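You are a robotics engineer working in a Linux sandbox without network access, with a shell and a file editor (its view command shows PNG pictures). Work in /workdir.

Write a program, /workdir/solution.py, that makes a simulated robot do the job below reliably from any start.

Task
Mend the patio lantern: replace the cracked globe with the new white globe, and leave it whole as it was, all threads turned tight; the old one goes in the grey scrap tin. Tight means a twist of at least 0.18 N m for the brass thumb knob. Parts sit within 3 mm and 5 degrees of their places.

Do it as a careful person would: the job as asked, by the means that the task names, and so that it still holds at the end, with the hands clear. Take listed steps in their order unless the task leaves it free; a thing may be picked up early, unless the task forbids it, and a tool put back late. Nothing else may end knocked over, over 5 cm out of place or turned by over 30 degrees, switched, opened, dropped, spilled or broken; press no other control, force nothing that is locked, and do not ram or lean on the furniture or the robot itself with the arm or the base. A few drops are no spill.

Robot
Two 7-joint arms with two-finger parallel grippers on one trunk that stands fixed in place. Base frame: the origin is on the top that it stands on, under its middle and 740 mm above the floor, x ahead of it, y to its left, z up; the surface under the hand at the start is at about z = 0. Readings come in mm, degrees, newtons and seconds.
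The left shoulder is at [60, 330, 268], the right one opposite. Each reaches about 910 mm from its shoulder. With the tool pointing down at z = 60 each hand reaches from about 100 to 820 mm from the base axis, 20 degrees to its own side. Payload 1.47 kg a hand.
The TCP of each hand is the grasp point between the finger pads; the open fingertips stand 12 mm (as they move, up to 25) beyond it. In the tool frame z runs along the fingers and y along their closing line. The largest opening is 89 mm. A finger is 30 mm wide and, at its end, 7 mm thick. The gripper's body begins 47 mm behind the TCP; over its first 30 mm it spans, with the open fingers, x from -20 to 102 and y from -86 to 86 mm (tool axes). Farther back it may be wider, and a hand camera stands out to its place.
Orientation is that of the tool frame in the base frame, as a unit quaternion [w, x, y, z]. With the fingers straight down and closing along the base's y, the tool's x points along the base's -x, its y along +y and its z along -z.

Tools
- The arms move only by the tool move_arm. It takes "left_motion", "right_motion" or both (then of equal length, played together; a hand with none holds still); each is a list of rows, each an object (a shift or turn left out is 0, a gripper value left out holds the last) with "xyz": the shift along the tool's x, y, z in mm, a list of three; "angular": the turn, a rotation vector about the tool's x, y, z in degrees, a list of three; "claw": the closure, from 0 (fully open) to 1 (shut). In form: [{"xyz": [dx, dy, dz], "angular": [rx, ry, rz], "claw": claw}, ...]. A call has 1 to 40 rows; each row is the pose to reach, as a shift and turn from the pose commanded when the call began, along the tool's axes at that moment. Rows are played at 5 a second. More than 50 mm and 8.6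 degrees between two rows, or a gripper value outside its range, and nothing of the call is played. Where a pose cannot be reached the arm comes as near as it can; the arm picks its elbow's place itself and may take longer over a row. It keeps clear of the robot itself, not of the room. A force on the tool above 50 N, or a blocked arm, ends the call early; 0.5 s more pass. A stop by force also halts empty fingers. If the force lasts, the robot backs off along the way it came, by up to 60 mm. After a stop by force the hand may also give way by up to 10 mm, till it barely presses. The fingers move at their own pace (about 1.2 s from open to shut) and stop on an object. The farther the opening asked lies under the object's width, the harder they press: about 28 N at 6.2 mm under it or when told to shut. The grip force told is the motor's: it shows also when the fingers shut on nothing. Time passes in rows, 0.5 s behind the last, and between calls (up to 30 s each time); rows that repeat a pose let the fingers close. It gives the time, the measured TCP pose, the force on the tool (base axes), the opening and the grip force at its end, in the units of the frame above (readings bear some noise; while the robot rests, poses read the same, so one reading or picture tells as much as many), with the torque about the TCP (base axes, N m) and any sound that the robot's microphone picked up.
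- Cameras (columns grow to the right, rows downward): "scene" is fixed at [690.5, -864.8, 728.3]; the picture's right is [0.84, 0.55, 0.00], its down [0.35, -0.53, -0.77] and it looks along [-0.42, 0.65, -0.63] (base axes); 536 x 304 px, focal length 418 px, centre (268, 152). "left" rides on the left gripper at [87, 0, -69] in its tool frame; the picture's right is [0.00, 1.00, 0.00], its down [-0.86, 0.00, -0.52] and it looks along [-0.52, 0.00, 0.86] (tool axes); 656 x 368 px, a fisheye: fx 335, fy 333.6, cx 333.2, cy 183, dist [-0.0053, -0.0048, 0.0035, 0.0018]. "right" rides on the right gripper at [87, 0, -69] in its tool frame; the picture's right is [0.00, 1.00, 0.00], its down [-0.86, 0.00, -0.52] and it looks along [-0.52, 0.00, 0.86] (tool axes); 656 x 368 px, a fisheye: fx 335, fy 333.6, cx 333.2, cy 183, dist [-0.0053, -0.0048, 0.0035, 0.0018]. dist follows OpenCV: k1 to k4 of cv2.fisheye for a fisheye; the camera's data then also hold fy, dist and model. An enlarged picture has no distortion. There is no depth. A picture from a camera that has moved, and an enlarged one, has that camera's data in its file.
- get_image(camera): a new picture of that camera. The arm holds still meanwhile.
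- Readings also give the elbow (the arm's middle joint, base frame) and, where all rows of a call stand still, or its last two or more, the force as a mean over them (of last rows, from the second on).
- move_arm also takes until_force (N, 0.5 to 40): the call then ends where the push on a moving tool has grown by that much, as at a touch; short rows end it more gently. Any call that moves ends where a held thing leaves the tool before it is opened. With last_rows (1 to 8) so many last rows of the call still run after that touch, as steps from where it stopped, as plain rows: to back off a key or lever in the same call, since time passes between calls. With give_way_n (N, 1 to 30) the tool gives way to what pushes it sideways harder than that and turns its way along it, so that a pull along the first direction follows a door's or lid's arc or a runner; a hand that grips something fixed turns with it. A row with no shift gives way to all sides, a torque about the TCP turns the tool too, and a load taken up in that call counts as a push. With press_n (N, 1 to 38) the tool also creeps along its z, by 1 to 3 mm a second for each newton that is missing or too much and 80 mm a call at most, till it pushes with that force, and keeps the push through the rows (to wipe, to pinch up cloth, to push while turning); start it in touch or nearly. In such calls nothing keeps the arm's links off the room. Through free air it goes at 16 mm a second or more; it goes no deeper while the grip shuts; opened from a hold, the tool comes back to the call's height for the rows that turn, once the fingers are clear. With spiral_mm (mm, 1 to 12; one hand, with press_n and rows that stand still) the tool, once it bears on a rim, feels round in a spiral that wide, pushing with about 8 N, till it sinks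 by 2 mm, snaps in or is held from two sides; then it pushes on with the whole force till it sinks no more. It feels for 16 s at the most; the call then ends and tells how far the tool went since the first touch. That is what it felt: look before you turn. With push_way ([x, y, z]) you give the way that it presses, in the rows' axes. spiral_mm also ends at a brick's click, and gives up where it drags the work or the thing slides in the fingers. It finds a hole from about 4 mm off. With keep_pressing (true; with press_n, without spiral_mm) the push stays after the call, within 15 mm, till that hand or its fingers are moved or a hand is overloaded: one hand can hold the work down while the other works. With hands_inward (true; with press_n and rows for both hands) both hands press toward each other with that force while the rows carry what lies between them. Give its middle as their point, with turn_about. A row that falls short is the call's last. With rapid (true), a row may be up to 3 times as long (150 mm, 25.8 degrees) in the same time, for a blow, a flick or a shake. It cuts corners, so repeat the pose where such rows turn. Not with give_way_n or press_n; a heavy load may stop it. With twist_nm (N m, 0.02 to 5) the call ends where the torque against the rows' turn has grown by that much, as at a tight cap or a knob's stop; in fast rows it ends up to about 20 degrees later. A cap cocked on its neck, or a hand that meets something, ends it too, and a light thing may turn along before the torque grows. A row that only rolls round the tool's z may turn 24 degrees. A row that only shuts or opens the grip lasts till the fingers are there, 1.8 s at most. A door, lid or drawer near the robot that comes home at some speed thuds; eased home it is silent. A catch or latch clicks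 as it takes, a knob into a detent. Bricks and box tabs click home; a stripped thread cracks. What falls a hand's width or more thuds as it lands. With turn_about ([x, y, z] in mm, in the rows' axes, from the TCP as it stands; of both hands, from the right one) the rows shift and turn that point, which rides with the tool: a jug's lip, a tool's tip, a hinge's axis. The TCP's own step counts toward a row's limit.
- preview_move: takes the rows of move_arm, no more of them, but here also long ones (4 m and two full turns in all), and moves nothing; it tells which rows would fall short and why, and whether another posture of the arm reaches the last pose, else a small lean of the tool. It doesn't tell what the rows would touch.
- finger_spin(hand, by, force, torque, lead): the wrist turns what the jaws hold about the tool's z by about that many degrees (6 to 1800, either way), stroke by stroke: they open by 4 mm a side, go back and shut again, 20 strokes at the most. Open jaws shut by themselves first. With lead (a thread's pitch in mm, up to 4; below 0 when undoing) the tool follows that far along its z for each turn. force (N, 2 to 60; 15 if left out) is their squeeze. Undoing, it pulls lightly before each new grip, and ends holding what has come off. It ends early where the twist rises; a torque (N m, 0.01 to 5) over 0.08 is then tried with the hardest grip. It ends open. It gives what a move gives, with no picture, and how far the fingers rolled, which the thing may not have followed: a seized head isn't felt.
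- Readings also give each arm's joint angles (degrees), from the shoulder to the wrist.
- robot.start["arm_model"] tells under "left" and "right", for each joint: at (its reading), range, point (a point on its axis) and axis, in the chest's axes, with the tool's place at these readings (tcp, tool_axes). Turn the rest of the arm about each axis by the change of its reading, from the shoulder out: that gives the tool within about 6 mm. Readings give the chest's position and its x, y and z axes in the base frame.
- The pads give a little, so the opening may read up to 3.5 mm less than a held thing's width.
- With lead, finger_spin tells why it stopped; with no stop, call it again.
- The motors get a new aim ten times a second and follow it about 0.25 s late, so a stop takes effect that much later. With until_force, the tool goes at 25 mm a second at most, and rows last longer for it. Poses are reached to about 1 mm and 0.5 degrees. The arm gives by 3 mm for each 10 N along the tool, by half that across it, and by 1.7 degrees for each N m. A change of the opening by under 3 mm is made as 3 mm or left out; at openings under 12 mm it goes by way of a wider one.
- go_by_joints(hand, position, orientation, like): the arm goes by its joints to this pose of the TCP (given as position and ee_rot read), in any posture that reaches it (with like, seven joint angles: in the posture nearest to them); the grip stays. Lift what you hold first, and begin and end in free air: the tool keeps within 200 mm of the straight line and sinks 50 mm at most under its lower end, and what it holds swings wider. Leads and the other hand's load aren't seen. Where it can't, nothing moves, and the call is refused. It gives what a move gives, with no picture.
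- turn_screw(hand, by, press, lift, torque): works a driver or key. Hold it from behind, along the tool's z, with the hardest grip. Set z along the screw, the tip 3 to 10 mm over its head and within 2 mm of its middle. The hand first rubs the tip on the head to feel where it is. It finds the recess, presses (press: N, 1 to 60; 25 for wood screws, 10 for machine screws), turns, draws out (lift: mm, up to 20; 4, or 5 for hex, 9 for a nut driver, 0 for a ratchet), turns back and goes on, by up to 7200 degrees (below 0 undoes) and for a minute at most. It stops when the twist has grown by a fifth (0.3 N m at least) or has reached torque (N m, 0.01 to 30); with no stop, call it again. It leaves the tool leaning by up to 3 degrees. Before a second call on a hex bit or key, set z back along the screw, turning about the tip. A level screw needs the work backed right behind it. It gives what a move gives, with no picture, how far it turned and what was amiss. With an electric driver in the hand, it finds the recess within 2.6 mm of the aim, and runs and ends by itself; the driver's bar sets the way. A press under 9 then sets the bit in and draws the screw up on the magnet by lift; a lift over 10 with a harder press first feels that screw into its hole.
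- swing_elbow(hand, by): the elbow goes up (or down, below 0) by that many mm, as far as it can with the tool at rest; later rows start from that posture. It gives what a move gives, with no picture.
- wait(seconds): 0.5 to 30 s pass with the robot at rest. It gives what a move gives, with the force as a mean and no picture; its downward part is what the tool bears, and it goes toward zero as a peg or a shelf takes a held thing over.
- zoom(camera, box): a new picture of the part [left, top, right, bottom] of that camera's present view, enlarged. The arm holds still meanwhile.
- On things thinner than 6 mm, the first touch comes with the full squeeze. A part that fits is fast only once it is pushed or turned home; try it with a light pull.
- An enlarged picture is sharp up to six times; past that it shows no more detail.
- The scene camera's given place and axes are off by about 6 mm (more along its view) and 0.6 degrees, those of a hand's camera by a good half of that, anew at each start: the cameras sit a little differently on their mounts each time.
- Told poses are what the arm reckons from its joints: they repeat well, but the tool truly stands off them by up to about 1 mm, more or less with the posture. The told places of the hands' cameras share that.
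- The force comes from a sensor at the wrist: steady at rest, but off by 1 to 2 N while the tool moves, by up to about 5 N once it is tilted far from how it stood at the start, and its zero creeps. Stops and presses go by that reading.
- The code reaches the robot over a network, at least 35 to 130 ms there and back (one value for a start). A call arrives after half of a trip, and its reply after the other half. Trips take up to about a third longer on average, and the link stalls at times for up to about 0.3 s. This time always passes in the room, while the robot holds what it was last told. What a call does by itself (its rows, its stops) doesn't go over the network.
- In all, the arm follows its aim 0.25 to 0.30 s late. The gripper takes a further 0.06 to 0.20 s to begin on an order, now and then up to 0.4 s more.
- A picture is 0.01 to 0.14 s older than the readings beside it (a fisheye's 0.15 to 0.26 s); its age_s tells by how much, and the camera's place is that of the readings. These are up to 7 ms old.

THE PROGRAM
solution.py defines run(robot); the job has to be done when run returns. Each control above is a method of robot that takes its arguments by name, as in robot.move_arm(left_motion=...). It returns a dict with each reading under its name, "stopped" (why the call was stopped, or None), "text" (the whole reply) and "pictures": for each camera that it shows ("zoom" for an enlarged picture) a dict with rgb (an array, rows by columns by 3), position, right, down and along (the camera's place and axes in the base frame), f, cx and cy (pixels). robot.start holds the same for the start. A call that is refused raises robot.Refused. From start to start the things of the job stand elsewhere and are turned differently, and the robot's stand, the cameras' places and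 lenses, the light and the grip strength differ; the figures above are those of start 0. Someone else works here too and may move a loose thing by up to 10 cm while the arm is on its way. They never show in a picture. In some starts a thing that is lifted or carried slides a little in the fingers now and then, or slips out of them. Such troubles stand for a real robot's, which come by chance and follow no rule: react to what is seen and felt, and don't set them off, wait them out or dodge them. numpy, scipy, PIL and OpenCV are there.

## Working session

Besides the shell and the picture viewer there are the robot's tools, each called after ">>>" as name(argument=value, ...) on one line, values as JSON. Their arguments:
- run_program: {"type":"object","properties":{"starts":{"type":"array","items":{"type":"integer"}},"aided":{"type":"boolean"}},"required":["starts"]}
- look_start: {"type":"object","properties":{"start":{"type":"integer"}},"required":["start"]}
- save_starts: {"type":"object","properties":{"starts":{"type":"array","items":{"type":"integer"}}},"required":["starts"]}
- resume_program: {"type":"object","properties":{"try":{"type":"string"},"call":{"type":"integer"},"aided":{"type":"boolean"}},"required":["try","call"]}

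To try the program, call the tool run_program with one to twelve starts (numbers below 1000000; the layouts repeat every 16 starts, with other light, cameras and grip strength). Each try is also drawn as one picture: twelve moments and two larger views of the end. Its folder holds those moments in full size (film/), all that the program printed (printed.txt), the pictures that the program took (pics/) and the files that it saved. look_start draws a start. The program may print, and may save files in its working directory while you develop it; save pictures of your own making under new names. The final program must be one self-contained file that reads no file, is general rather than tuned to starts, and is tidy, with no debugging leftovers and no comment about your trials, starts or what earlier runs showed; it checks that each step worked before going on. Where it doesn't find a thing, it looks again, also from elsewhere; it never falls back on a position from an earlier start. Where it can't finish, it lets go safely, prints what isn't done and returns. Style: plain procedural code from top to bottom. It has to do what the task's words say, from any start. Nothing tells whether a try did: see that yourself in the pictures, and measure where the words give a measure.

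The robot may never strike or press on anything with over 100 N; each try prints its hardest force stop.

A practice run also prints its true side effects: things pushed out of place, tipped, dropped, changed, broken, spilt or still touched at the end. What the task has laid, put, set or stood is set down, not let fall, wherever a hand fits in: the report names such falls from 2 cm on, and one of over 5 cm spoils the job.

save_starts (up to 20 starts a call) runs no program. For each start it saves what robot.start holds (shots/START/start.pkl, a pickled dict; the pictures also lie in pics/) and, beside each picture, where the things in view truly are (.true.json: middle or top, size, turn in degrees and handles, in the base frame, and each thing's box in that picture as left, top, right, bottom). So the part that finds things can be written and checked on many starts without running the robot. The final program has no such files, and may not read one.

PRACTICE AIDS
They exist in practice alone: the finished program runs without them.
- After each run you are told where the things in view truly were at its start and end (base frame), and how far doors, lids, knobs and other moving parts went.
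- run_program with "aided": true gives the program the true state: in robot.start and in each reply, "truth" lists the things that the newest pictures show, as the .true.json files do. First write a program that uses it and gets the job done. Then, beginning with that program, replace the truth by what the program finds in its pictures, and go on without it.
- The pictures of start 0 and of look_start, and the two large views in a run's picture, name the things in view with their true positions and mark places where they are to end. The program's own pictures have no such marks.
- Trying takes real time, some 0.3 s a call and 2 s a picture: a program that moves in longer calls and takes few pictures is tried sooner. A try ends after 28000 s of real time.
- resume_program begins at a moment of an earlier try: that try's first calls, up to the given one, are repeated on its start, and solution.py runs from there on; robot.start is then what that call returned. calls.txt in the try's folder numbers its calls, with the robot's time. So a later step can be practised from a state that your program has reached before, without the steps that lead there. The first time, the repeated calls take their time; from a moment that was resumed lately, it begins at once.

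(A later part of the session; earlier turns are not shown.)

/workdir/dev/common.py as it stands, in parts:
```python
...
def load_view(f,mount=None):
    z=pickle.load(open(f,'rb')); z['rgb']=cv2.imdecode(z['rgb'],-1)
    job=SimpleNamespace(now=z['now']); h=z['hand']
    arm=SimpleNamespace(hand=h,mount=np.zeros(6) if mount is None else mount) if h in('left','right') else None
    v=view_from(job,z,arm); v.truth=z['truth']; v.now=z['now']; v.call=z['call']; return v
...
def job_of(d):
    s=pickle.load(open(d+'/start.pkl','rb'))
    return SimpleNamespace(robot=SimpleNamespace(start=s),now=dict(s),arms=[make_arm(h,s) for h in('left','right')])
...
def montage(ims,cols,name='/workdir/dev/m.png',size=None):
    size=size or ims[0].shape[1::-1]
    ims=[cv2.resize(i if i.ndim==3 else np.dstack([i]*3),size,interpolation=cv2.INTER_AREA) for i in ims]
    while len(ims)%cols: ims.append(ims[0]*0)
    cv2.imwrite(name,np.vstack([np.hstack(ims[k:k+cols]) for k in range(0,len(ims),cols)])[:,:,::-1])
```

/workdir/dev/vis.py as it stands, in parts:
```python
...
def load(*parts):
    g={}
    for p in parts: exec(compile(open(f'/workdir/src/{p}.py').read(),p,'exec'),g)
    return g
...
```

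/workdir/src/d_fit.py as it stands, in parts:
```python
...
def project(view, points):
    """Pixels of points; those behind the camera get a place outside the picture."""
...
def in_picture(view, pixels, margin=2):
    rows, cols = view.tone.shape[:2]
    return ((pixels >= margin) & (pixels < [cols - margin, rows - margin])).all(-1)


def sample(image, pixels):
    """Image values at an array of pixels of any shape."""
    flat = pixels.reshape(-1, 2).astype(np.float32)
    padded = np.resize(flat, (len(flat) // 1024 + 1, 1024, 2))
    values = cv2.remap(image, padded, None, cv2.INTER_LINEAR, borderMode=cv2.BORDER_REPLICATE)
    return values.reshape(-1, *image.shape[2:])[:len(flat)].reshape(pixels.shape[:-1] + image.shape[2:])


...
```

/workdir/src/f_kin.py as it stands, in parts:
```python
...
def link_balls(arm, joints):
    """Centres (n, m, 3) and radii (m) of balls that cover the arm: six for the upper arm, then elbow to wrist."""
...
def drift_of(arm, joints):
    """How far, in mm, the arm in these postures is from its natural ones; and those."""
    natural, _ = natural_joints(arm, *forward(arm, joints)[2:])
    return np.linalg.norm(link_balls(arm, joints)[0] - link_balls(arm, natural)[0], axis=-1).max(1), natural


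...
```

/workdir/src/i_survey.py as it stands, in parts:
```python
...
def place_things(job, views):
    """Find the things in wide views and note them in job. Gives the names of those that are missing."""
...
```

```bash
cd /workdir && cat src/l_recover.py src/m_right.py src/z_run.py
```

```text
# ---------------------------------------------------------------- finding again what was moved or has fallen

STRAY = 130.0    # how far round a place one search goes


def resting_bodies(shape, place, leans):
    return [resting_body(shape, place, leaning(way, lean)[:, 2]) for lean in leans
            for way in np.linspace(0, 360, int(23.5 * np.sin(np.radians(lean))) + 1, endpoint=False)]


def look_over(job, arm, place, height, wrist=0.0):
    """Bring the camera to see a place from a height, as nearly at that wrist angle as is handy."""
    tilts = np.array([tilt_of(arm.aim_rot)] if arm.holds else np.arange(-40.0, 61.0, 10.0))[:, None]
    rots = tool_down(azimuth_of(arm, place) + WRISTS, tilts)
    tcps = place - rots[..., 2] * (height - place[2]) / -rots[..., 2:, 2]
    cost = pose_cost(job, arm, tcps, rots, 89.0, [arm.holds], load_balls(arm))
    cost += (tilts / 40) ** 2 + ((WRISTS - wrist) / 45) ** 2
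    best = np.unravel_index(cost.argmin(), cost.shape)
    travel(job, arm, tcps[best], rots[best], None if arm.holds else 89.0)


def look_round(job, arm, place, height, bodies=None):
    """Views of a place from three sides: wide ones, or enlarged ones of some bodies."""
    views = []
    for wrist in (-80, 0, 80) if wrist_of(arm) < 0 else (80, 0, -80):
        look_over(job, arm, place, height, wrist)
        views.append(look_closely(job, arm, bodies, 25) if bodies else look(job, arm))
    return views


def find_tin(job, views, radius, least, cover=()):
    _, foot, way = job.tin
    tins = [("tin", foot, level(heading(way) + angle)) for angle in (range(-90, 90, 6) if radius > 30 else (-4, 0, 4))]
    score, tin = best_guesses(views, tins, radius, 3.0, cover)[0]
    if score > least:
        job.tin = tin
    return score > least


def find_lantern(job, arm, views, radius):
    names = parts_on_lantern(job)
    before = [job.parts[name] for name in names]
    shift, _ = search(views, before, radius, 3.0)
    job.parts.update(zip(names, shifted(before, shift)))
    look_over(job, arm, job.parts["base"][1] + UP * 100, 260 if arm.holds else 195)
    cover = [held_body(job, arm)] if arm.holds else []
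    if measure(job, look_closely(job, arm, [job.parts[name] for name in names], 16), names, 16, cover):
        return True
    job.parts.update(zip(names, before))
    return False


def fit_loose_part(views, shape, spot, others):
    """How a part rests or leans near a spot, and the share of its outline that shows there."""
    fits = []
    for lean in (*RESTS[shape], *PROPS[shape]):
        _, body = best_guesses(views, resting_bodies(shape, spot, [lean]), 16, 2.0, others)[0]
        place = np.append(middle_of(body)[:2], spot[2])
        ways = heading(body[2]) + (np.arange(-9, 10, 3) if lean % 180 else np.zeros(1))
        turned = [resting_body(shape, place, leaning(way, lean)[:, 2]) for way in ways]
        _, body = best_guesses(views, turned, 5, 1.0, others)[0]
        if lean in RESTS[shape]:
            (resting,), (share,), _ = fit_bodies(views, [body], [(3.0, 0.2, 5.0 if lean % 180 else 0.05)], others)
            fits.append((share + 0.08, resting))
        (propped,), (share,), _ = fit_bodies(views, [body], [(5.0, 5.0, 10.0)], others, reaches=WIDE_REACHES)
        fits.append((share, propped))
    return max(fits, key=lambda fit: fit[0])


def find_part(job, arm, name, views, place):
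    """Search round a place for a loose part in any resting pose, and confirm it from close by."""
    (shape, _, last_axis), last = job.parts[name], middle_of(job.parts[name]) * [1, 1, 0]
    others = bystanders(job, [name])

    def vacant(shifts):
        gap = thing_gap(job, place + shifts + UP * 10, [name, "tin"])
        return (gap > min(bulk(shape)[0], bulk(shape)[1] / 2) - 5) & (beyond(job.room, place + shifts) < 0)

    tried = []
    for _, body in best_guesses(views, resting_bodies(shape, place, RESTS[shape]), STRAY, 3.0, others, vacant):
        spot = middle_of(body) * [1, 1, 0]
        if len(tried) == 3 or any(np.linalg.norm(spot - other) < 25 for other in tried):
            continue
        tried.append(spot)
        job.parts[name] = body
        close = look_round(job, arm, spot + UP * 20, 195, [body])
        share, job.parts[name] = fit_loose_part(close, shape, spot + UP * floor_at(job, spot), others)
        if share > 0.5:
            # A globe's ends look alike: its top is where it was last, or the way that it has toppled.
            top = last_axis + UP + (spot - last) / 40
            if shape == "globe" and job.parts[name][2] @ top < 0:
                job.parts[name] = reversed_body(job.parts[name])
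            return True
    job.parts[name] = resting_body(shape, last, UP)
    return False


def in_tin(job, point):
    _, foot, way = job.tin
    return (abs((point - foot) @ np.column_stack([way, np.cross(UP, way)])) < TIN[:2]).all()


def floor_at(job, point):
    return TIN_FLOOR if in_tin(job, point) else 0.0


def is_seated(job, name):
    return name in parts_on_lantern(job) and abs(job.parts[name][1][2] - PARTS[name][1]) < 0.1


def find_on_lantern(job, arm, name):
    """Look for a part on its seat, or caught higher up on the post, and note it there. Tells whether it shows."""
    shape, seat = PARTS[name]
    below = [other for other in parts_on_lantern(job) if other != name]
    base = job.parts["base"][1]
    highest = shape, base + UP * max(seat, POST_TOP - 30), UP
    view = look_closely(job, arm, [highest, *(job.parts[other] for other in below)], 8)
    others = bystanders(job, [name])
    for heights, radius in (([seat], 3), (np.arange(seat, POST_TOP + 3, 3.0), 10)):
        score, body = best_guesses([view], [(shape, base + UP * z, UP) for z in heights], radius, 1.0, others)[0]
        if score > SEEN:
            ((_, foot, axis),), _, _ = fit_bodies([view], [body], [(1.0, 2.0, 2.0)], others)
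            seated = abs(foot[2] - seat) < 3.3 and lean_of(axis) < 4
            job.parts[name] = shape, np.append(foot[:2], seat if seated else max(foot[2], seat + 1)), UP
            if name == "knob":
                job.risen = job.parts[name][1][2] - seat
            if not measure(job, view, [*below, name], 4):
                raise Mishap("the lantern is not where it was", "base")
            return True
    return False


def find_again(job, name):
    """Find the tin or the lantern, from farther up if need be, or a part, farther and farther from where it was."""
    last = (job.tin[1] if name == "tin" else middle_of(job.parts[name])) * [1, 1, 0]
    if name in ("tin", "base"):
        for height, radius in ((260, STRAY), (380, 300)):
            views = look_round(job, job.active, last, height)
            if find_tin(job, views, radius, 0.55) if name == "tin" else find_lantern(job, job.active, views, radius):
                return
    else:
        if np.linalg.norm(last - job.parts["base"][1]) < 30:
            look_over(job, job.active, job.parts["base"][1] + UP * 100, 195)
            if find_on_lantern(job, job.active, name):
                return
        if name == "knob":
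            job.risen = None
        for place in [last, *(last + 170 * n * level(angle) for n in (1, 2, 3) for angle in np.arange(0, 360, 60 / n))]:
            arm = min(job.arms, key=lambda arm: abs(reach_to(arm, place) - 450) + 250 * (arm is not job.worker))
            if place is last or beyond(job.room, place) < 0 and 100 < reach_to(arm, place) < 900 and place[0] > 0:
                take_turn(job, arm)
                if find_part(job, arm, name, look_round(job, arm, place, 260), place):
                    return
    raise Failure("could not find the %s again" % name)

# ---------------------------------------------------------------- setting things right


def is_handy(job, name):
    """Whether a part needs no help: it is on the lantern, scrapped, or stands where the usual grip gets at it."""
    _, foot, axis = job.parts[name]
    if name in parts_on_lantern(job) or name == "old globe" and in_tin(job, middle_of(job.parts[name])):
        return True
    return lean_of(axis) < 3 and best_grip(job, job.arms if name.endswith("globe") else [job.worker], name, foot)[0] < 9


def loose_grip(job, arm, name):
    """The best hold of a part as it lies, near its upper end: cost, arm, TCP, rotation and width."""
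    shape, foot, axis = job.parts[name]
    inverted = lean_of(axis) > 125
    width, height, depth = BRIM_GRIP if inverted and shape == "hood" else GRIPS[shape][:3]
    pinch, opening = foot + axis * (bulk(shape)[1] - height if inverted else height), min(width + 20, 89)
    slants = [145.0 * inverted] if shape == "hood" else [145.0, -125.0] if inverted else np.arange(-95.0, 96.0, 5.0)
    yaws, slants = (angles.ravel() for angles in np.meshgrid(np.arange(0.0, 360.0, 15.0), slants))
    rots = leaning(heading(axis), lean_of(axis)) @ tool_down(yaws, slants)
    tcps = pinch - depth * rots[..., 2]
    lowest = floor_at(job, foot) + 2 + np.maximum(tip_drop(rots, width), tip_drop(rots, opening))
    raised = np.maximum(lowest - tcps[:, 2], 0)
    tcps += UP * raised[:, None]

    tilts, stands = resting_tilt(shape, slants)
    wrists = wrap(yaw_of(rots) - azimuth_of(arm, pinch))
    skip = [name, "tin"] if in_tin(job, foot) else [name]
    cost = pose_cost(job, arm, tcps + UP * np.array([0, 50])[:, None, None], rots, opening, skip).sum(0)
    cost += (raised / 5) ** 4 + (rots[:, 2, 1] / 0.25) ** 2 + (wrists / 150) ** 2 + (tilt_of(rots) / 50) ** 2
    cost += (tilts / 50) ** 2 + 7.5 * ~stands + 4 * (arm is not job.worker)
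    cost[(abs(tilt_of(rots) - 10) > 55) | (abs(wrists) > 136) | stands & (abs(tilts - np.mean(SWING)) > 46)] = np.inf
    k = cost.argmin()
    return cost[k], arm, tcps[k], rots[k], width


def take_loose(job, name):
    """Pick up a part that has fallen or is hemmed in."""
    cost, arm, tcp, rot, width = min((loose_grip(job, arm, name) for arm in job.arms), key=lambda grip: grip[0])
    if cost > 3 * BLOCKED:
        raise Failure("there is no way to take the %s as it lies" % name)
    take_turn(job, arm)
    opening, away = min(width + 20, 89), unit(UP - rot[:, 1] * rot[2, 1])
    # The hood's brim fits the fingers only from the side.
    entry = tcp + level(yaw_of(rot)) * (38 if width == BRIM_GRIP[0] else 0)
    travel(job, arm, entry + away * (height_over(job, name, rot, opening) - tcp[2]) / away[2], rot, opening)
    for goal, mm in ((entry + away * 4, 4), (tcp + away * 2, 2)):
        if not move(job, arm, goal, mm=mm, until_force=4):
            raise Mishap("the fingers met something beside the " + name, name)
    settle(job, arm, tcp, rot, tries=2)
    grasp(job, arm, name, width)
    move(job, arm, arm.aim + away * 35, mm=5, until_force=8)
    check_held(job, arm)


def recover(job, name):
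    """Find a thing again. A part that has fallen or sits badly in the hand is stood up, a quarter turn at a time."""
    for _ in range(6):
        if job.active.holds != name:
            if not job.active.holds:
                take_turn(job, job.worker)
            find_again(job, name)
            if name in ("tin", "base") or is_handy(job, name):
                return
            take_loose(job, name)
        if put_down(job, job.active):
            return
    raise Failure("could not stand the %s up again" % name)


def back_off(job, arm):
    """Rise clear of whatever the hand is at. It opens first, unless it has a loose part."""
    if arm.holds == "knob" and job.risen is not None:
        arm.holds = None
    if not arm.holds:
        set_fingers(job, arm, 89)
    lowest = held_body(job, arm)[1][2] if arm.holds else arm.aim[2] - 15
    clear = 170 if apart(arm.aim, job.parts["base"][1]) < 110 else 45 if arm.holds else 100
    move(job, arm, arm.aim + UP * max(clear - lowest, 0), mm=8, stay=1)
    joints = reading(job, arm, "joint angles")
    if is_flipped(joints) or drift_of(arm, joints[None])[0][0] > 140:
        move(job, arm, np.append(arm.aim[:2], max(arm.aim[2], 330)))
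        for lookout in LOOKOUTS:
            with suppress(Mishap):
                return go_by_joints(job, arm, *lookout_pose(arm, *lookout))


def attempt(job, step, *arguments):
    """Run a step; after a mishap clear up what is in doubt and run it again."""
    doubts = []
    for arm in job.arms:
        arm.balks = []
    for _ in range(10):
        try:
            while doubts:
                recover(job, doubts[0])
                doubts.pop(0)
            return step(job, *arguments)
        except Mishap as mishap:
            last, *names = mishap.args
            print("trying again:", last)
            doubts = list(dict.fromkeys(names + doubts))
            back_off(job, job.active)
    raise Failure(last)

# ---------------------------------------------------------------- the job


def fetch(job, name, goal):
    """Pick up a part so that it can be stood at a goal, by way of a free spot if one hold does not serve both places.

    Gives the arm and its rotation at the goal. Only the worker acts at the lantern.
    """
    if job.active.holds:
        return job.active, best_grip(job, [job.active], name, goal)[2][0]
    foot = job.parts[name][1]
    givers, takers = ([job.worker] if place[2] > 30 else job.arms for place in (foot, goal))
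    cost, arm, (first, second) = best_grip(job, [job.worker], name, foot, goal)
    if cost > FAIR and name.endswith("globe"):
        relays = [(best_grip(job, givers, name, foot, spot), best_grip(job, takers, name, spot, goal), spot)
                  for spot in free_spots(job, name, foot, goal)]
        give, take, spot = min(relays, key=lambda relay: relay[0][0] + relay[1][0])
        if give[0] + take[0] < cost - 2:
            take_turn(job, give[1])
            pick(job, give[1], name, give[2][0])
            set_down(job, give[1], spot, give[2][1])
            _, arm, (first, second) = take
    take_turn(job, arm)
    pick(job, arm, name, first)
    return arm, second


def lay_aside(job, name):
    """Take a part off the lantern and stand it on a free spot."""
    arm, base = job.worker, job.parts["base"][1]
    if name == "knob" and job.risen is not None:
        unscrew(job, arm)
    elif name in parts_on_lantern(job):
        foot = job.parts[name][1]
        spots = free_spots(job, name, base)[:10]
        costs = [best_grip(job, [arm], name, foot, spot)[0] + apart(spot, base) / 100 for spot in spots]
        fetch(job, name, spots[np.argmin(costs)])
    if arm.holds:
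        put_down(job, arm)


def discard_globe(job):
    """Stand the cracked globe in the tin."""
    if job.active.holds or not in_tin(job, middle_of(job.parts["old globe"])):
        arm, rot = fetch(job, "old globe", job.tin[1] + UP * TIN_FLOOR)
        travel(job, arm, *carrying_pose(arm, job.tin[1] + UP * 46, rot))
        if not find_tin(job, [look(job, arm)], 20, 0.7, [held_body(job, arm)]):
            raise Mishap("the tin is not where it was", "tin")
        set_down(job, arm, job.tin[1] + UP * TIN_FLOOR, rot)


def put_on(job, name):
    """Seat a part on the lantern."""
    if not is_seated(job, name):
        arm, rot = fetch(job, name, job.parts["base"][1] + UP * PARTS[name][1])
        stack(job, arm, rot)
        release(job, arm)
        if not find_on_lantern(job, arm, name) or not is_seated(job, name):
            raise Mishap("the %s is not on its seat" % name, name)


def put_on_knob(job):
    arm = job.worker
    if job.risen is None:
        fetch(job, "knob", job.parts["base"][1] + UP * POST_TOP)
        stack(job, arm, tool_down(azimuth_of(arm, job.parts["base"][1]) + free_swing(job, arm)[1]))
        job.risen = THREAD
    screw_on(job, arm)
    if not find_on_lantern(job, arm, "knob") or not is_seated(job, "knob"):
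        unscrew(job, arm)
        raise Mishap("the knob jammed before it was down", "knob")


def withdraw(job, arm):
    """Stand down whatever is in the hand and move clear of the things."""
    with suppress(Mishap, Failure):
        back_off(job, arm)
        if arm.holds:
            put_down(job, arm)
    with suppress(Mishap):
        if arm.holds:
            move(job, arm, arm.aim * [1, 1, 0], mm=4, until_force=3)
            release(job, arm)
        rest(job, arm)


def run(robot):
    job = SimpleNamespace(robot=robot, now=dict(robot.start), active=None, risen=0.0,
                          arms=[make_arm(hand, robot.start) for hand in ("left", "right")])
    steps = [("locate the lantern", calibrate),
             ("unscrew the knob", lay_aside, "knob"),
             ("take off the hood", lay_aside, "hood"),
             ("take off the guard", lay_aside, "guard"),
             ("put the cracked globe in the tin", discard_globe),
             ("put on the new globe", put_on, "new globe"),
             ("put on the guard", put_on, "guard"),
             ("put on the hood", put_on, "hood"),
             ("tighten the knob", put_on_knob)]
    try:
        survey(job)
        job.active = job.worker = choose_worker(job)
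        while steps:
            attempt(job, *steps[0][1:])
            steps.pop(0)
        print("done: the lantern is whole with its new globe, and the cracked one is in the tin")
    except (Mishap, Failure) as trouble:
        print("stopped: %s. Not done: %s" % (trouble.args[0], "; ".join(step[0] for step in steps)))
    if job.active:
        withdraw(job, job.active)
```

```bash
cd /workdir && tail -22 runs/027_start11/log.txt | cut -c1-400; tail -12 runs/027_start11/calls.txt | cut -c1-250; python3 - <<'E'
import pickle
c=pickle.load(open('runs/027_start11/calls.pkl','rb'))
for x in c[-8:]:
    r=x['r']; print(x['call'], {k:(len(v) if 'motion' in k else v) for k,v in x['args'].items()}, r.get('right_position'), r.get('right_joint angles'), r.get('left_joint angles'), r['stopped'])
print(c[-1]['r']['text'])
E
```

```text
#365 t609 screw True/270 (0.1,) r0.5 p[234.3 104.5 170.1] F[-0.1 -0.6 0.8] T-0.11 w-97 op26.8 knob[234.0 105.0 151.0] y134.0 base[234.0 105.0] y61.0
#367 t612 is_attached True p[234.0 105.0 170.4] F[0.8 -0.6 0.3] T0.00 w-97 op26.8
#371 t618 measure True s0.91 [1.0 -0.5] base err[0.3 -0.8 0.0] knob err[0.0 -0.9 0.6]
#374 t622 grasp knob p[233.8 105.0 172.6] F[-0.5 1.4 -0.1] T-0.01 w135 op26.8
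#377 t625 bear 12 p[233.8 105.0 172.6] F[-1.5 -1.7 10.5] T0.00 w135 op26.8
#378 t626 screw True/36 (0.22999999999999998,) r0.5 p[233.6 104.8 172.4] F[-0.9 -0.2 0.6] T-0.13 w134 op26.8 knob[234.0 105.0 151.0] y135.0 base[234.0 105.0] y62.0
#378 t626 tighten True 0.23 knob[234.0 105.0 151.0] y135.0 base[234.0 105.0] y62.0
#382 t630 measure True s0.91 [-0.5 -0.5] base err[-0.4 -1.6 0.0] knob err[-1.0 -1.9 0.6]
#384 t633 grasp knob p[232.4 103.5 169.9] F[-0.8 2.0 0.3] T0.00 w135 op26.8
#390 t639 bear 30 p[232.6 104.3 167.5] F[-2.6 -4.0 25.5] T-0.03 w135 op26.8
#391 t642 screw False/24 () r0.4 p[234.1 104.7 166.5] F[2.5 0.8 21.5] T0.54 w111 op26.4 knob[234.0 105.0 151.0] y121.0 base[234.0 105.0] y62.0
#392 t643 bear 30 p[234.1 104.7 166.5] F[1.2 -1.4 25.8] T0.45 w111 op26.4
#400 t653 screw_on  DONE
#401 t653 measure True s0.92 [0.5 0.5] base err[0.4 -1.6 0.0] knob err[0.2 -1.4 0.1]
#401 t653 find_on_lantern knob True z141.6
done: the lantern is whole with its new globe, and the cracked one is in the tin
#404 t656 measure True s0.89 [-0.5 -0.5] base err[0.4 -1.7 0.0] knob err[0.8 -1.3 0.1]
#407 t661 grasp knob p[234.7 104.4 172.1] F[-0.1 2.1 0.1] T0.03 w-60 op26.8
#410 t664 bear 12 p[235.0 104.6 172.1] F[-1.2 -1.6 10.7] T0.00 w-60 op26.8
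LOOSEN 0.30/59 0.24/59 0.23/60 0.16/60 0.19/59 0.29/60 0.17/60 0.24/60 0.19/60 0.15/60 0.15/61 0.11/61
   !! 431 690.3 ['the right forearm leant on something, up to 27 N', 'stopped in row 17 (right hand): the arm was blocked (forearm on something outside); the commanded pose is now the measured one']
#431 t690 travel RAISED Mishap('the arm was stopped on its way')
420 674.7 s move_arm
421 675.8 s move_arm
422 676.9 s move_arm
423 677.9 s move_arm
424 678.9 s move_arm
425 680.0 s move_arm
426 681.0 s move_arm
427 682.2 s move_arm
428 683.2 s move_arm
429 684.6 s move_arm
430 685.7 s move_arm
431 690.3 s move_arm
move_arm {'right_motion': 2} [234.4, 104.6, 169.1] [41.7, 4.0, 26.9, 122.8, -2.2, 53.6, 25.9] [15.6, -33.8, -5.5, 77.7, -8.9, 101.5, 5.3] None
move_arm {'right_motion': 2} [234.3, 104.7, 169.0] [41.7, 4.1, 26.9, 122.8, -2.3, 53.7, 26.0] [15.6, -33.8, -5.5, 77.7, -8.9, 101.5, 5.3] None
move_arm {'right_motion': 2} [234.3, 104.7, 169.0] [41.7, 4.1, 26.9, 122.8, -2.3, 53.7, 26.0] [15.6, -33.8, -5.5, 77.7, -8.9, 101.5, 5.3] None
move_arm {'right_motion': 1} [234.3, 104.7, 169.0] [41.7, 4.1, 26.9, 122.8, -2.3, 53.7, 26.0] [15.6, -33.8, -5.5, 77.7, -8.9, 101.5, 5.3] None
move_arm {'right_motion': 2} [233.6, 104.8, 191.9] [41.5, 2.2, 27.0, 120.8, -1.3, 57.3, 25.3] [15.6, -33.8, -5.5, 77.7, -8.9, 101.5, 5.3] None
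move_arm {'right_motion': 1} [233.6, 104.9, 191.8] [41.5, 2.2, 27.0, 120.8, -1.3, 57.3, 25.3] [15.6, -33.8, -5.5, 77.7, -8.9, 101.5, 5.3] None
move_arm {'right_motion': 2} [233.6, 104.9, 191.8] [41.5, 2.2, 27.0, 120.8, -1.3, 57.3, 25.3] [15.6, -33.8, -5.5, 77.7, -8.9, 101.5, 5.3] None
move_arm {'right_motion': 26} [371.0, -207.5, 471.3] [24.1, -41.0, 0.0, 119.5, -4.0, 78.5, 9.6] [15.5, -33.8, -5.5, 77.7, -8.9, 101.5, 5.3] stopped in row 17 (right hand): the arm was blocked (forearm on something outside); the commanded pose is now the measured one
t: 690.3
left_position: [330.8, 340.5, 680.1]
left_ee_rot: [0.0, 0.955, -0.002, 0.297]
left_wrist_force: [-0.6, -0.3, -2.2]
left_wrist_torque: [0.03, -0.26, 0.04]
left_opening: 88.9
left_grasp_force: 0.0
left_joint angles: [15.5, -33.8, -5.5, 77.7, -8.9, 101.5, 5.3]
left_elbow: [-54.0, 366.9, 541.1]
right_position: [371.0, -207.5, 471.3]
right_ee_rot: [-0.024, 0.971, 0.124, 0.201]
right_wrist_force: [-0.7, 0.5, 0.1]
right_wrist_torque: [-0.1, -0.08, -0.05]
right_opening: 88.9
right_grasp_force: 0.1
right_joint angles: [24.1, -41.0, 0.0, 119.5, -4.0, 78.5, 9.6]
right_elbow: [-78.9, -392.2, 524.0]
right joints allow a turn about the tool's z of: [230.0, -240.0]
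the right forearm leant on something, up to 27 N
chest position: [-0.0, -0.0, 268.2]
chest axes: [[1.0, 0.0, 0.0], [0.0, 1.0, -0.0002], [0.0, 0.0002, 1.0]]
stops so far: 1
stopped in row 17 (right hand): the arm was blocked (forearm on something outside); the commanded pose is now the measured one
```

View /workdir/runs/027_start11/film.png

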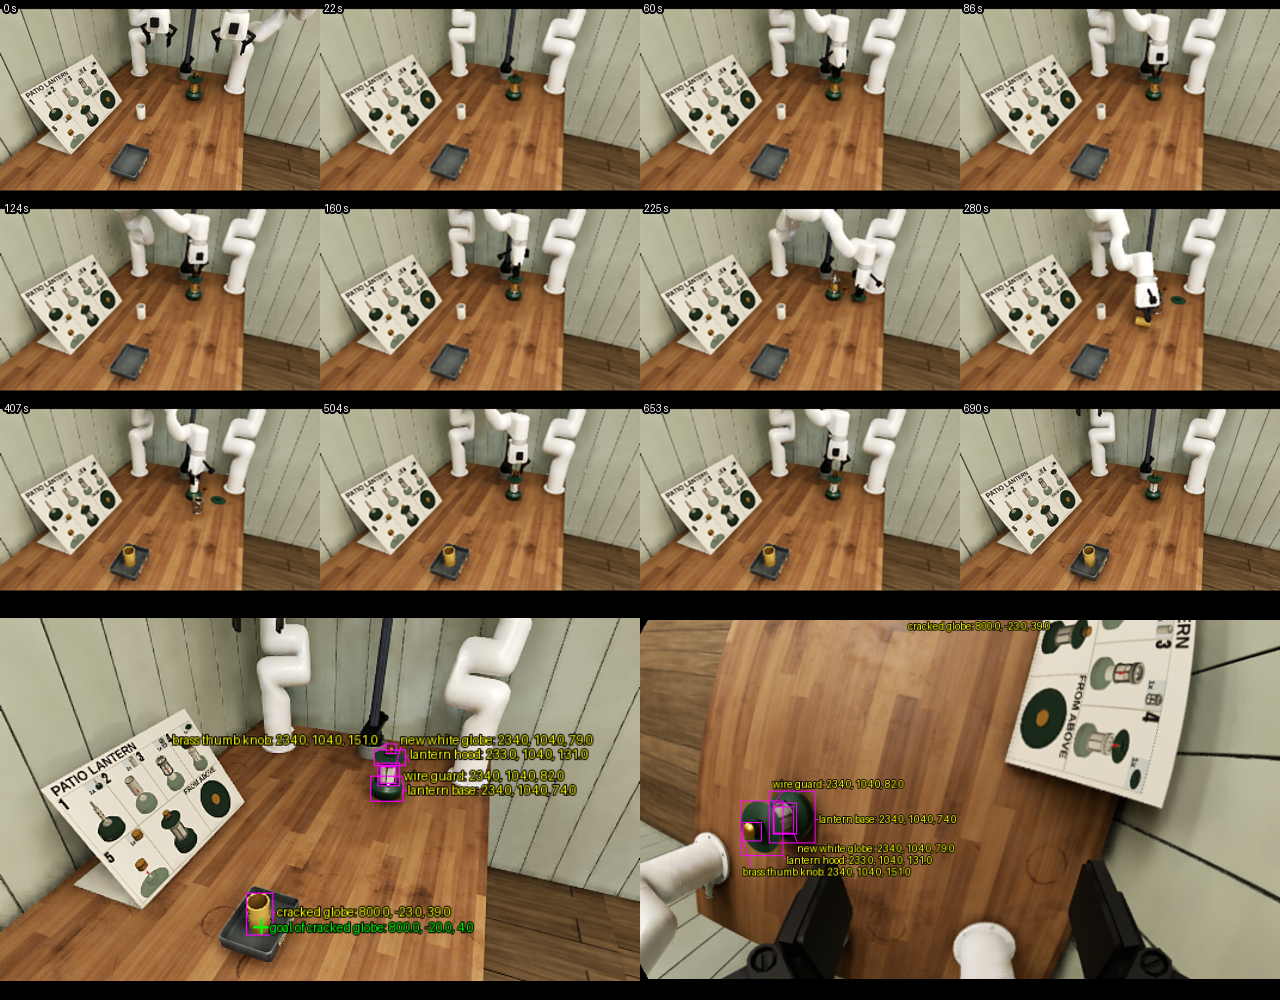

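```bash
cd /workdir && grep -H 'leant\|blocked' runs/0{1,2}*/log.txt | cut -c1-220; cat dev/room.py | head -60; cat dev/common.py
```

```text
runs/021_start11/log.txt:   !! 363 648.4 ['the right forearm leant on something, up to 34 N', 'hardest press of base, trunk or arm so far: 31 N', 'stopped in row 11 (right hand): the arm was blocked (forearm on something
runs/022_start5/log.txt:   !! 423 717.3 ['the right forearm leant on something, up to 40 N', 'hardest press of base, trunk or arm so far: 35 N', 'stopped in row 24 (right hand): the arm was blocked (forearm on something 
runs/024_start13/log.txt:   !! 376 824.9 ["stopped in row 28 (right hand): the arm was blocked (arm near the robot's body); the commanded pose is now the measured one"]
runs/024_start13/log.txt:   !! 391 866.6 ["stopped in row 9 (right hand): the arm was blocked (arm near the robot's body); the commanded pose is now the measured one"]
runs/024_start13/log.txt:   !! 407 910.2 ["stopped in row 10 (right hand): the arm was blocked (arm near the robot's body); the commanded pose is now the measured one"]
runs/024_start13/log.txt:   !! 440 1010.0 ["stopped in row 28 (right hand): the arm was blocked (arm near the robot's body); the commanded pose is now the measured one"]
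runs/024_start13/log.txt:   !! 455 1053.3 ["stopped in row 9 (right hand): the arm was blocked (arm near the robot's body); the commanded pose is now the measured one"]
runs/024_start13/log.txt:   !! 470 1096.6 ["stopped in row 9 (right hand): the arm was blocked (arm near the robot's body); the commanded pose is now the measured one"]
runs/024_start13/log.txt:   !! 487 1141.5 ["stopped in row 10 (right hand): the arm was blocked (arm near the robot's body); the commanded pose is now the measured one"]
runs/024_start14/log.txt:   !! 205 308.3 ['the left wrist leant on something, up to 32 N', 'stopped in row 9 (left hand): the arm was blocked (hand on something outside); the commanded pose is now the measured one']
runs/024_start14/log.txt:   !! 206 310.1 ['the left wrist leant on something, up to 9 N']
runs/024_start14/log.txt:   !! 207 310.9 ['the left wrist leant on something, up to 6 N']
runs/024_start14/log.txt:   !! 208 313.3 ['the left wrist leant on something, up to 6 N']
runs/024_start5/log.txt:   !! 186 282.6 ['the right wrist leant on something, up to 45 N', 'hardest press of base, trunk or arm so far: 34 N', 'stopped in row 10 (right hand): the arm was blocked; the commanded pose is n
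runs/027_start11/log.txt:   !! 431 690.3 ['the right forearm leant on something, up to 27 N', 'stopped in row 17 (right hand): the arm was blocked (forearm on something outside); the commanded pose is now the measured on
import json,pickle,numpy as np,cv2
def T_of(i):
    return {t['name']:t for t in json.load(open(f'shots/{i}/pics/000_scene.true.json'))['things']}
for i in [16,17,18,28,29,31,100,1001,500002,999999]:
    a,b=T_of(i),T_of(i%16)
    print(i,[(a[k]['centre'][:2],b[k]['centre'][:2]) for k in ['lantern base','new white globe']],a['lantern scrap']['top'],b['lantern scrap']['top'])
def project(p,X):
    v=(X-p['position'])@np.array([p['right'],p['down'],p['along']]).T
    if 'dist' in p:
        r=np.hypot(v[...,0],v[...,1])+1e-9; t=np.arctan2(r,v[...,2]); k=p['dist']
        d=t*(1+k[0]*t**2+k[1]*t**4+k[2]*t**6+k[3]*t**8)/r
        return np.stack([p['cx']+p['f']*d*v[...,0],p['cy']+p['fy']*d*v[...,1]],-1)
    return np.stack([p['cx']+p['f']*v[...,0]/v[...,2],p['cy']+p['f']*v[...,1]/v[...,2]],-1)
out=[]
for i,c,z in [(12,'scene',0),(0,'right',-740),(1,'right',-740),(3,'right',0)]:
    s=pickle.load(open(f'shots/{i}/start.pkl','rb')); t=T_of(i)['lantern scrap']; a=np.radians(t['yaw'])
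    gx,gy=np.meshgrid(np.arange(-600,1400,4.),np.arange(800,-1200,-4.))
    X=np.stack([t['top'][0]+np.cos(a)*gx-np.sin(a)*gy,t['top'][1]+np.sin(a)*gx+np.cos(a)*gy,gx*0+z],-1)
    u=project(s['pictures'][c],X).astype(np.float32)
    im=cv2.remap(s['pictures'][c]['rgb'][:,:,::-1],u[...,0],u[...,1],1).copy()
    for x in range(-400,1400,200): cv2.line(im,((x+600)//4,0),((x+600)//4,500),(255,255,0),1); cv2.putText(im,str(x),((x+600)//4,10),0,.35,(0,0,255))
    for y in range(-1000,800,200): cv2.line(im,(0,(800-y)//4),(500,(800-y)//4),(255,255,0),1); cv2.putText(im,str(y),(0,(800-y)//4),0,.35,(0,0,255))
    out.append(im)
cv2.imwrite('dev/m.png',np.hstack(out[:3]))
import sys,pickle,glob,os,time; sys.path.insert(0,'/workdir/dev')
for _p in sorted(glob.glob('/workdir/src/*.py')): exec(compile(open(_p).read(),_p,'exec'))
np.set_printoptions(precision=1,suppress=True,linewidth=200)
NAMES={'lantern base':'base','new white globe':'globe','cracked globe':'globe','wire guard':'guard','lantern hood':'hood','brass thumb knob':'knob'}
def load_view(f,mount=None):
    z=pickle.load(open(f,'rb')); z['rgb']=cv2.imdecode(z['rgb'],-1)
    job=SimpleNamespace(now=z['now']); h=z['hand']
    arm=SimpleNamespace(hand=h,mount=np.zeros(6) if mount is None else mount) if h in('left','right') else None
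    v=view_from(job,z,arm); v.truth=z['truth']; v.now=z['now']; v.call=z['call']; return v
def views_of(d): return [load_view(f) for f in sorted(glob.glob(d+'/v*.pkl'))]
def job_of(d):
    s=pickle.load(open(d+'/start.pkl','rb'))
    return SimpleNamespace(robot=SimpleNamespace(start=s),now=dict(s),arms=[make_arm(h,s) for h in('left','right')])
def sdir(k): return glob.glob(f'/workdir/runs/01[34]_start{k}')[0]
def montage(ims,cols,name='/workdir/dev/m.png',size=None):
    size=size or ims[0].shape[1::-1]
    ims=[cv2.resize(i if i.ndim==3 else np.dstack([i]*3),size,interpolation=cv2.INTER_AREA) for i in ims]
    while len(ims)%cols: ims.append(ims[0]*0)
    cv2.imwrite(name,np.vstack([np.hstack(ims[k:k+cols]) for k in range(0,len(ims),cols)])[:,:,::-1])
```

```bash
cd /workdir && cat > dev/w1.py <<'E'
exec(open('dev/common.py').read())
for d in ['runs/021_start11','runs/022_start5','runs/027_start11']:
    job=job_of(d); c=pickle.load(open(d+'/calls.pkl','rb'))
    for i,x in enumerate(c):
        r=x['r']
        if 'forearm leant' in r['text']:
            for y in c[i-1:i+1]:
                r=y['r']; j=np.array(r['right_joint angles'])[None]; b,rad=link_balls(job.arms[1],j)
                print(d,i,len(c),y['call'],r['right_position'],j,r['right_elbow']); 
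            print(b[0][5:10], 'drift',drift_of(job.arms[1],j))
E
python3 dev/w1.py; python3 - <<'E'
import json
for i in range(16):
    T={t['name']:t for t in json.load(open(f'/workdir/shots/{i}/pics/000_scene.true.json'))['things']}
    print(i,[(k,v.get('centre',v.get('top')),v.get('yaw')) for k,v in T.items() if k not in ('wire guard','lantern hood','brass thumb knob','cracked globe','new white globe')])
E
```

```text
runs/021_start11 362 363 move_arm [257.8, 167.8, 185.1] [[ 68.6  14.4  -0.3 106.2   0.2  59.1  -0.3]] [104.9, -215.0, 539.0]
runs/021_start11 362 363 move_arm [393.7, -82.6, 326.0] [[ 47.2 -25.6  -9.  130.1  -4.8  59.1   2.7]] [12.2, -393.8, 555.1]
[[ -26.1 -422.8  532.5]
 [  11.7 -394.1  554.9]
 [  80.9 -342.9  612.3]
 [ 131.6 -300.3  594.8]
 [ 182.3 -257.6  577.4]] drift (array([23.5]), array([[ 36.5, -25.2,  -0.1, 130.1,   0.3,  58.9,  -1.5]]))
runs/022_start5 422 425 move_arm [289.0, -100.1, 92.8] [[175.4 -52.6 -92.6 153.4  89.3 -82.1 -29.3]] [298.1, -297.0, 444.0]
runs/022_start5 422 425 move_arm [271.1, -8.7, 258.9] [[ 148.7  -76.8 -129.1  167.9  -64.6  -76.   -61.4]] [331.2, -447.0, 302.9]
[[ 303.9 -478.2  335. ]
 [ 331.6 -447.2  302.9]
 [ 336.8 -368.6  235.9]
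 [ 288.6 -326.2  211.8]
 [ 240.5 -283.9  187.7]] drift (array([8.6]), array([[ 147.6,  -78.1, -128.9,  168.1,  -64.8,  -74.6,  -62.2]]))
runs/027_start11 430 431 move_arm [233.6, 104.9, 191.8] [[ 41.5   2.2  27.  120.8  -1.3  57.3  25.3]] [88.1, -274.1, 559.0]
runs/027_start11 430 431 move_arm [371.0, -207.5, 471.3] [[ 24.1 -41.    0.  119.5  -4.   78.5   9.6]] [-78.9, -392.2, 524.0]
[[-115.5 -408.4  489.4]
 [ -79.4 -392.3  523.8]
 [ -32.3 -371.1  613.4]
 [  29.  -343.7  627.1]
 [  90.3 -316.3  640.8]] drift (array([7.8]), array([[ 21.8, -41. ,   1.2, 119.5,  -2.7,  78.4,   8.4]]))
0 [('lantern base', [411.0, -463.0, 74.0], -177.0), ('lantern scrap', [226.0, 14.0, 4.0], -45.0), ('lantern leaflet', [583.0, -19.0, 133.0], -31.0), ('grey scrap tin', [226.0, 14.0, 15.0], -45.0)]
1 [('lantern base', [686.0, -191.0, 74.0], -82.0), ('lantern scrap', [300.0, 20.0, 4.0], 0.0), ('grey scrap tin', [300.0, 20.0, 15.0], 0.0)]
2 [('lantern base', [473.0, 282.0, 74.0], 80.0), ('lantern scrap', [800.0, -20.0, 4.0], 180.0), ('lantern leaflet', [654.0, -266.0, 133.0], -179.0)]
3 [('lantern base', [172.0, -136.0, 74.0], -130.0), ('lantern scrap', [370.0, 250.0, 4.0], -90.0), ('lantern leaflet', [591.0, -60.0, 133.0], -94.0)]
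4 [('lantern base', [555.0, -119.0, 74.0], -107.0), ('lantern scrap', [200.0, 20.0, 4.0], 0.0), ('lantern leaflet', [360.0, 325.0, 133.0], 12.0)]
5 [('lantern base', [314.0, -326.0, 74.0], 177.0), ('lantern scrap', [370.0, 250.0, 4.0], -90.0), ('lantern leaflet', [589.0, -54.0, 133.0], -96.0), ('grey scrap tin', [370.0, 250.0, 15.0], -90.0)]
6 [('lantern base', [386.0, 208.0, 74.0], 66.0), ('lantern scrap', [800.0, -20.0, 4.0], 180.0)]
7 [('lantern base', [437.0, 253.0, 74.0], 43.0), ('lantern scrap', [800.0, -20.0, 4.0], 180.0), ('lantern leaflet', [472.0, -314.0, 133.0], -161.0)]
8 [('lantern base', [164.0, -194.0, 74.0], -131.0), ('lantern scrap', [370.0, 150.0, 4.0], -90.0), ('lantern leaflet', [649.0, -43.0, 133.0], -85.0), ('grey scrap tin', [370.0, 150.0, 15.0], -90.0)]
9 [('lantern base', [568.0, -305.0, 74.0], -63.0), ('lantern scrap', [300.0, 20.0, 4.0], 0.0), ('grey scrap tin', [300.0, 20.0, 15.0], 0.0)]
10 [('lantern base', [627.0, -292.0, 74.0], -74.0), ('lantern scrap', [300.0, 20.0, 4.0], 0.0), ('grey scrap tin', [300.0, 20.0, 15.0], 0.0), ('lantern leaflet', [420.0, 357.0, 133.0], -5.0)]
11 [('lantern base', [237.0, 108.0, 74.0], 48.0), ('lantern scrap', [800.0, -20.0, 4.0], 180.0)]
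12 [('lantern base', [283.0, -207.0, 74.0], -145.0), ('lantern scrap', [370.0, 350.0, 4.0], -90.0), ('lantern leaflet', [585.0, 64.0, 133.0], -94.0)]
13 [('lantern base', [166.0, -141.0, 74.0], 141.0), ('lantern scrap', [370.0, 150.0, 4.0], -90.0), ('lantern leaflet', [665.0, 34.0, 133.0], -101.0), ('grey scrap tin', [370.0, 150.0, 15.0], -90.0)]
14 [('lantern base', [536.0, 217.0, 74.0], 82.0), ('lantern scrap', [800.0, -20.0, 4.0], 180.0), ('lantern leaflet', [680.0, -275.0, 133.0], -171.0)]
15 [('lantern base', [737.0, -170.0, 74.0], -124.0), ('lantern scrap', [300.0, 20.0, 4.0], 0.0), ('lantern leaflet', [530.0, 279.0, 133.0], -20.0), ('grey scrap tin', [300.0, 20.0, 15.0], 0.0)]
```

```bash
cd /workdir && python3 - <<'E'
exec(open('dev/common.py').read())
ims=[]
for i in range(16):
    s=pickle.load(open(f'shots/{i}/start.pkl','rb')); im=s['pictures']['scene']['rgb'].copy(); cv2.putText(im,str(i),(5,25),0,.9,(255,0,0),2); ims.append(im)
montage(ims,4,size=(480,272))
E
```

```text
(no output)
```

View /workdir/dev/m.png

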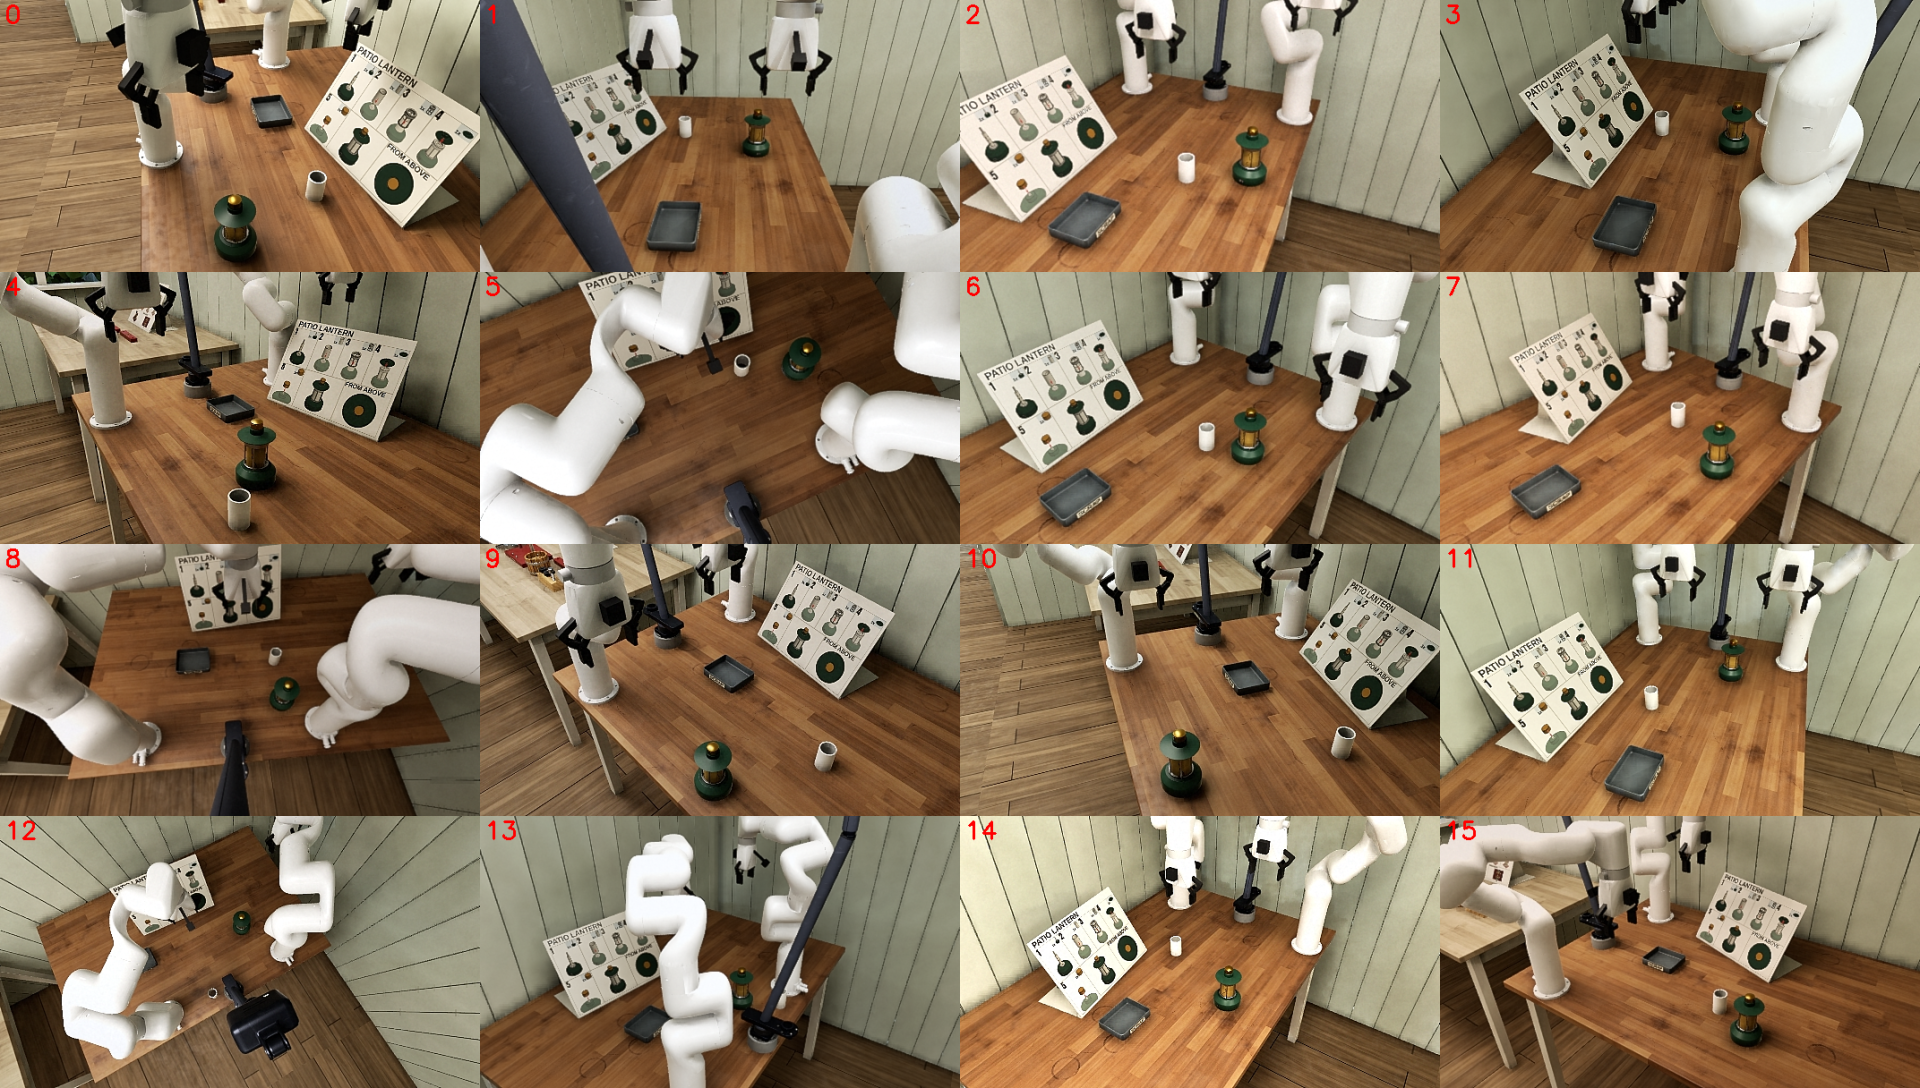

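```bash
cd /workdir && cat dev/p2.py | head -50; cat > dev/w2.py <<'E'
exec(open('dev/common.py').read())
d='runs/027_start11'
job=job_of(d); V=[load_view(f) for f in sorted(glob.glob(d+'/v*.pkl'))[:6]]
place_things(job,V); print(job.leaflet, job.room.points[job.room.vertices])
# plane sweep of the side wall and the back wall
def sweep(make,vals):
    out=[]
    for v in vals:
        P=make(v); S=[];W=[]
        for view in V:
            px=project(view,P); g=view.tone.mean(-1); g=g-cv2.GaussianBlur(g,(0,0),4)
            S.append(sample(g,px)); W.append(in_picture(view,px,6)&(sample(view.tone[...,0]-view.tone[...,1],px)<0.08)&(sample(cv2.GaussianBlur(view.tone.mean(-1),(0,0),3),px)>4))
        S=np.array(S)*np.array(W); tot=(S.sum(0)**2-(S**2).sum(0)).sum()/(S**2).sum(); out.append(tot)
    return np.array(out)
gx,gz=np.meshgrid(np.arange(-200,900,3.),np.arange(10,500,6.))
ys=np.arange(-560,-440,4.); s=sweep(lambda y:np.dstack([gx,gx*0+y,gz]),ys); print('side',ys[s.argmax()],(s*100).round())
gy,gz=np.meshgrid(np.arange(-480,900,3.),np.arange(-600,500,6.))
xs=np.arange(-500,-100,8.); s=sweep(lambda x:np.dstack([gy*0+x,gy,gz]),xs); print('back',xs[s.argmax()],(s*100).round())
montage([v.rgb for v in V],3)
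E
python3 dev/w2.py
```

```text
exec(open('/workdir/dev/p1.py').read().split("if __name__")[0])
rng=np.random.default_rng(0); OUT=[]
def set_down(job,arm,spot,rot):
    tcp,rot=placing_pose(arm,spot,rot); sh,gf,ga=arm.grip; n=arm.holds; job.parts[n]=(sh,tcp+rot@gf,rot@ga); arm.holds=None
    OUT.append('>%.0f/%.0f(%.0f)'%(tilt_of(rot),wrap(yaw_of(rot)-azimuth_of(arm,spot)),pose_cost(job,arm,tcp[None],rot,arm.width+24,[n])[0])); return lean_of(rot@ga)<30
for k in map(int,sys.argv[1:] or range(16)):
    job=mkjob(k); w=job.worker=choose_worker(job); L=job.parts['base'][1]; OUT[:]=['%2d'%k]; home={a.hand:(a.aim,a.aim_rot) for a in job.arms}
    def hold(a,n,tcp,rot,width): a.aim,a.aim_rot=tcp,rot; sh,foot,axis=job.parts[n]; a.holds,a.grip,a.width=n,(sh,(foot-tcp)@rot,axis@rot),width
    for n in ('knob','hood','guard'):
        rot=best_grip(job,[w],n,job.parts[n][1])[2][0]; hold(w,n,grip_pose(n,job.parts[n][1],rot),rot,GRIPS[n][0]); put_down(job,w); OUT[-1]='d%.0f'%np.linalg.norm(job.parts[n][1]-L)
    for n,lean in (('knob',87),('guard',90),('knob',180),('new globe',90),('hood',180)):
        keep=job.parts[n]; sh=keep[0]
        job.parts[n]=resting_body(sh,keep[1]+rng.normal(0,20,3)*[1,1,0],leaning(rng.uniform(0,360),lean)[:,2]); OUT.append('|'+n[:2])
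        for it in range(4):
            for a in job.arms: a.aim,a.aim_rot=home[a.hand]
            c,a,tcp,rot,width=min((loose_grip(job,a,n) for a in job.arms),key=lambda g:g[0]); hold(a,n,tcp,rot,width); OUT.append(' %s%.0f(%.0f)'%('' if a is w else '*',tilt_of(rot),c))
            if put_down(job,a) or n=='hood': break
        job.parts[n]=keep
    print(''.join(OUT))
(array([ 638.7, -369.8,    0. ]), 180.0) [[1070. -486.]
 [1196.  762.]
 [1196.  894.]
 [  44.  894.]
 [  14.  870.]
 [   2.  858.]
 [-200.  480.]
 [-200. -480.]
 [   2. -492.]
 [ 230. -498.]
 [ 380. -498.]
 [ 992. -492.]]
side -512.0 [ 8.  7.  7.  5.  2. -1. -2. -0.  4.  8. 14. 23. 23. 20. 14.  7.  3. -0. -1. -1. -0.  0.  1.  2.  4.  5. 11. 10.  5.  5.]
back -108.0 [ 3.  3.  3.  2.  2.  3.  3.  5.  7.  8.  8.  7.  4.  2.  1.  1.  3.  5.  7.  9.  9. 10.  9.  8.  7.  8. 11. 13. 13. 12. 11. 11. 11. 11. 10. 10.  9.  9. 10. 11. 11. 10. 10. 11. 12. 12. 12. 13. 13.
 13.]
```

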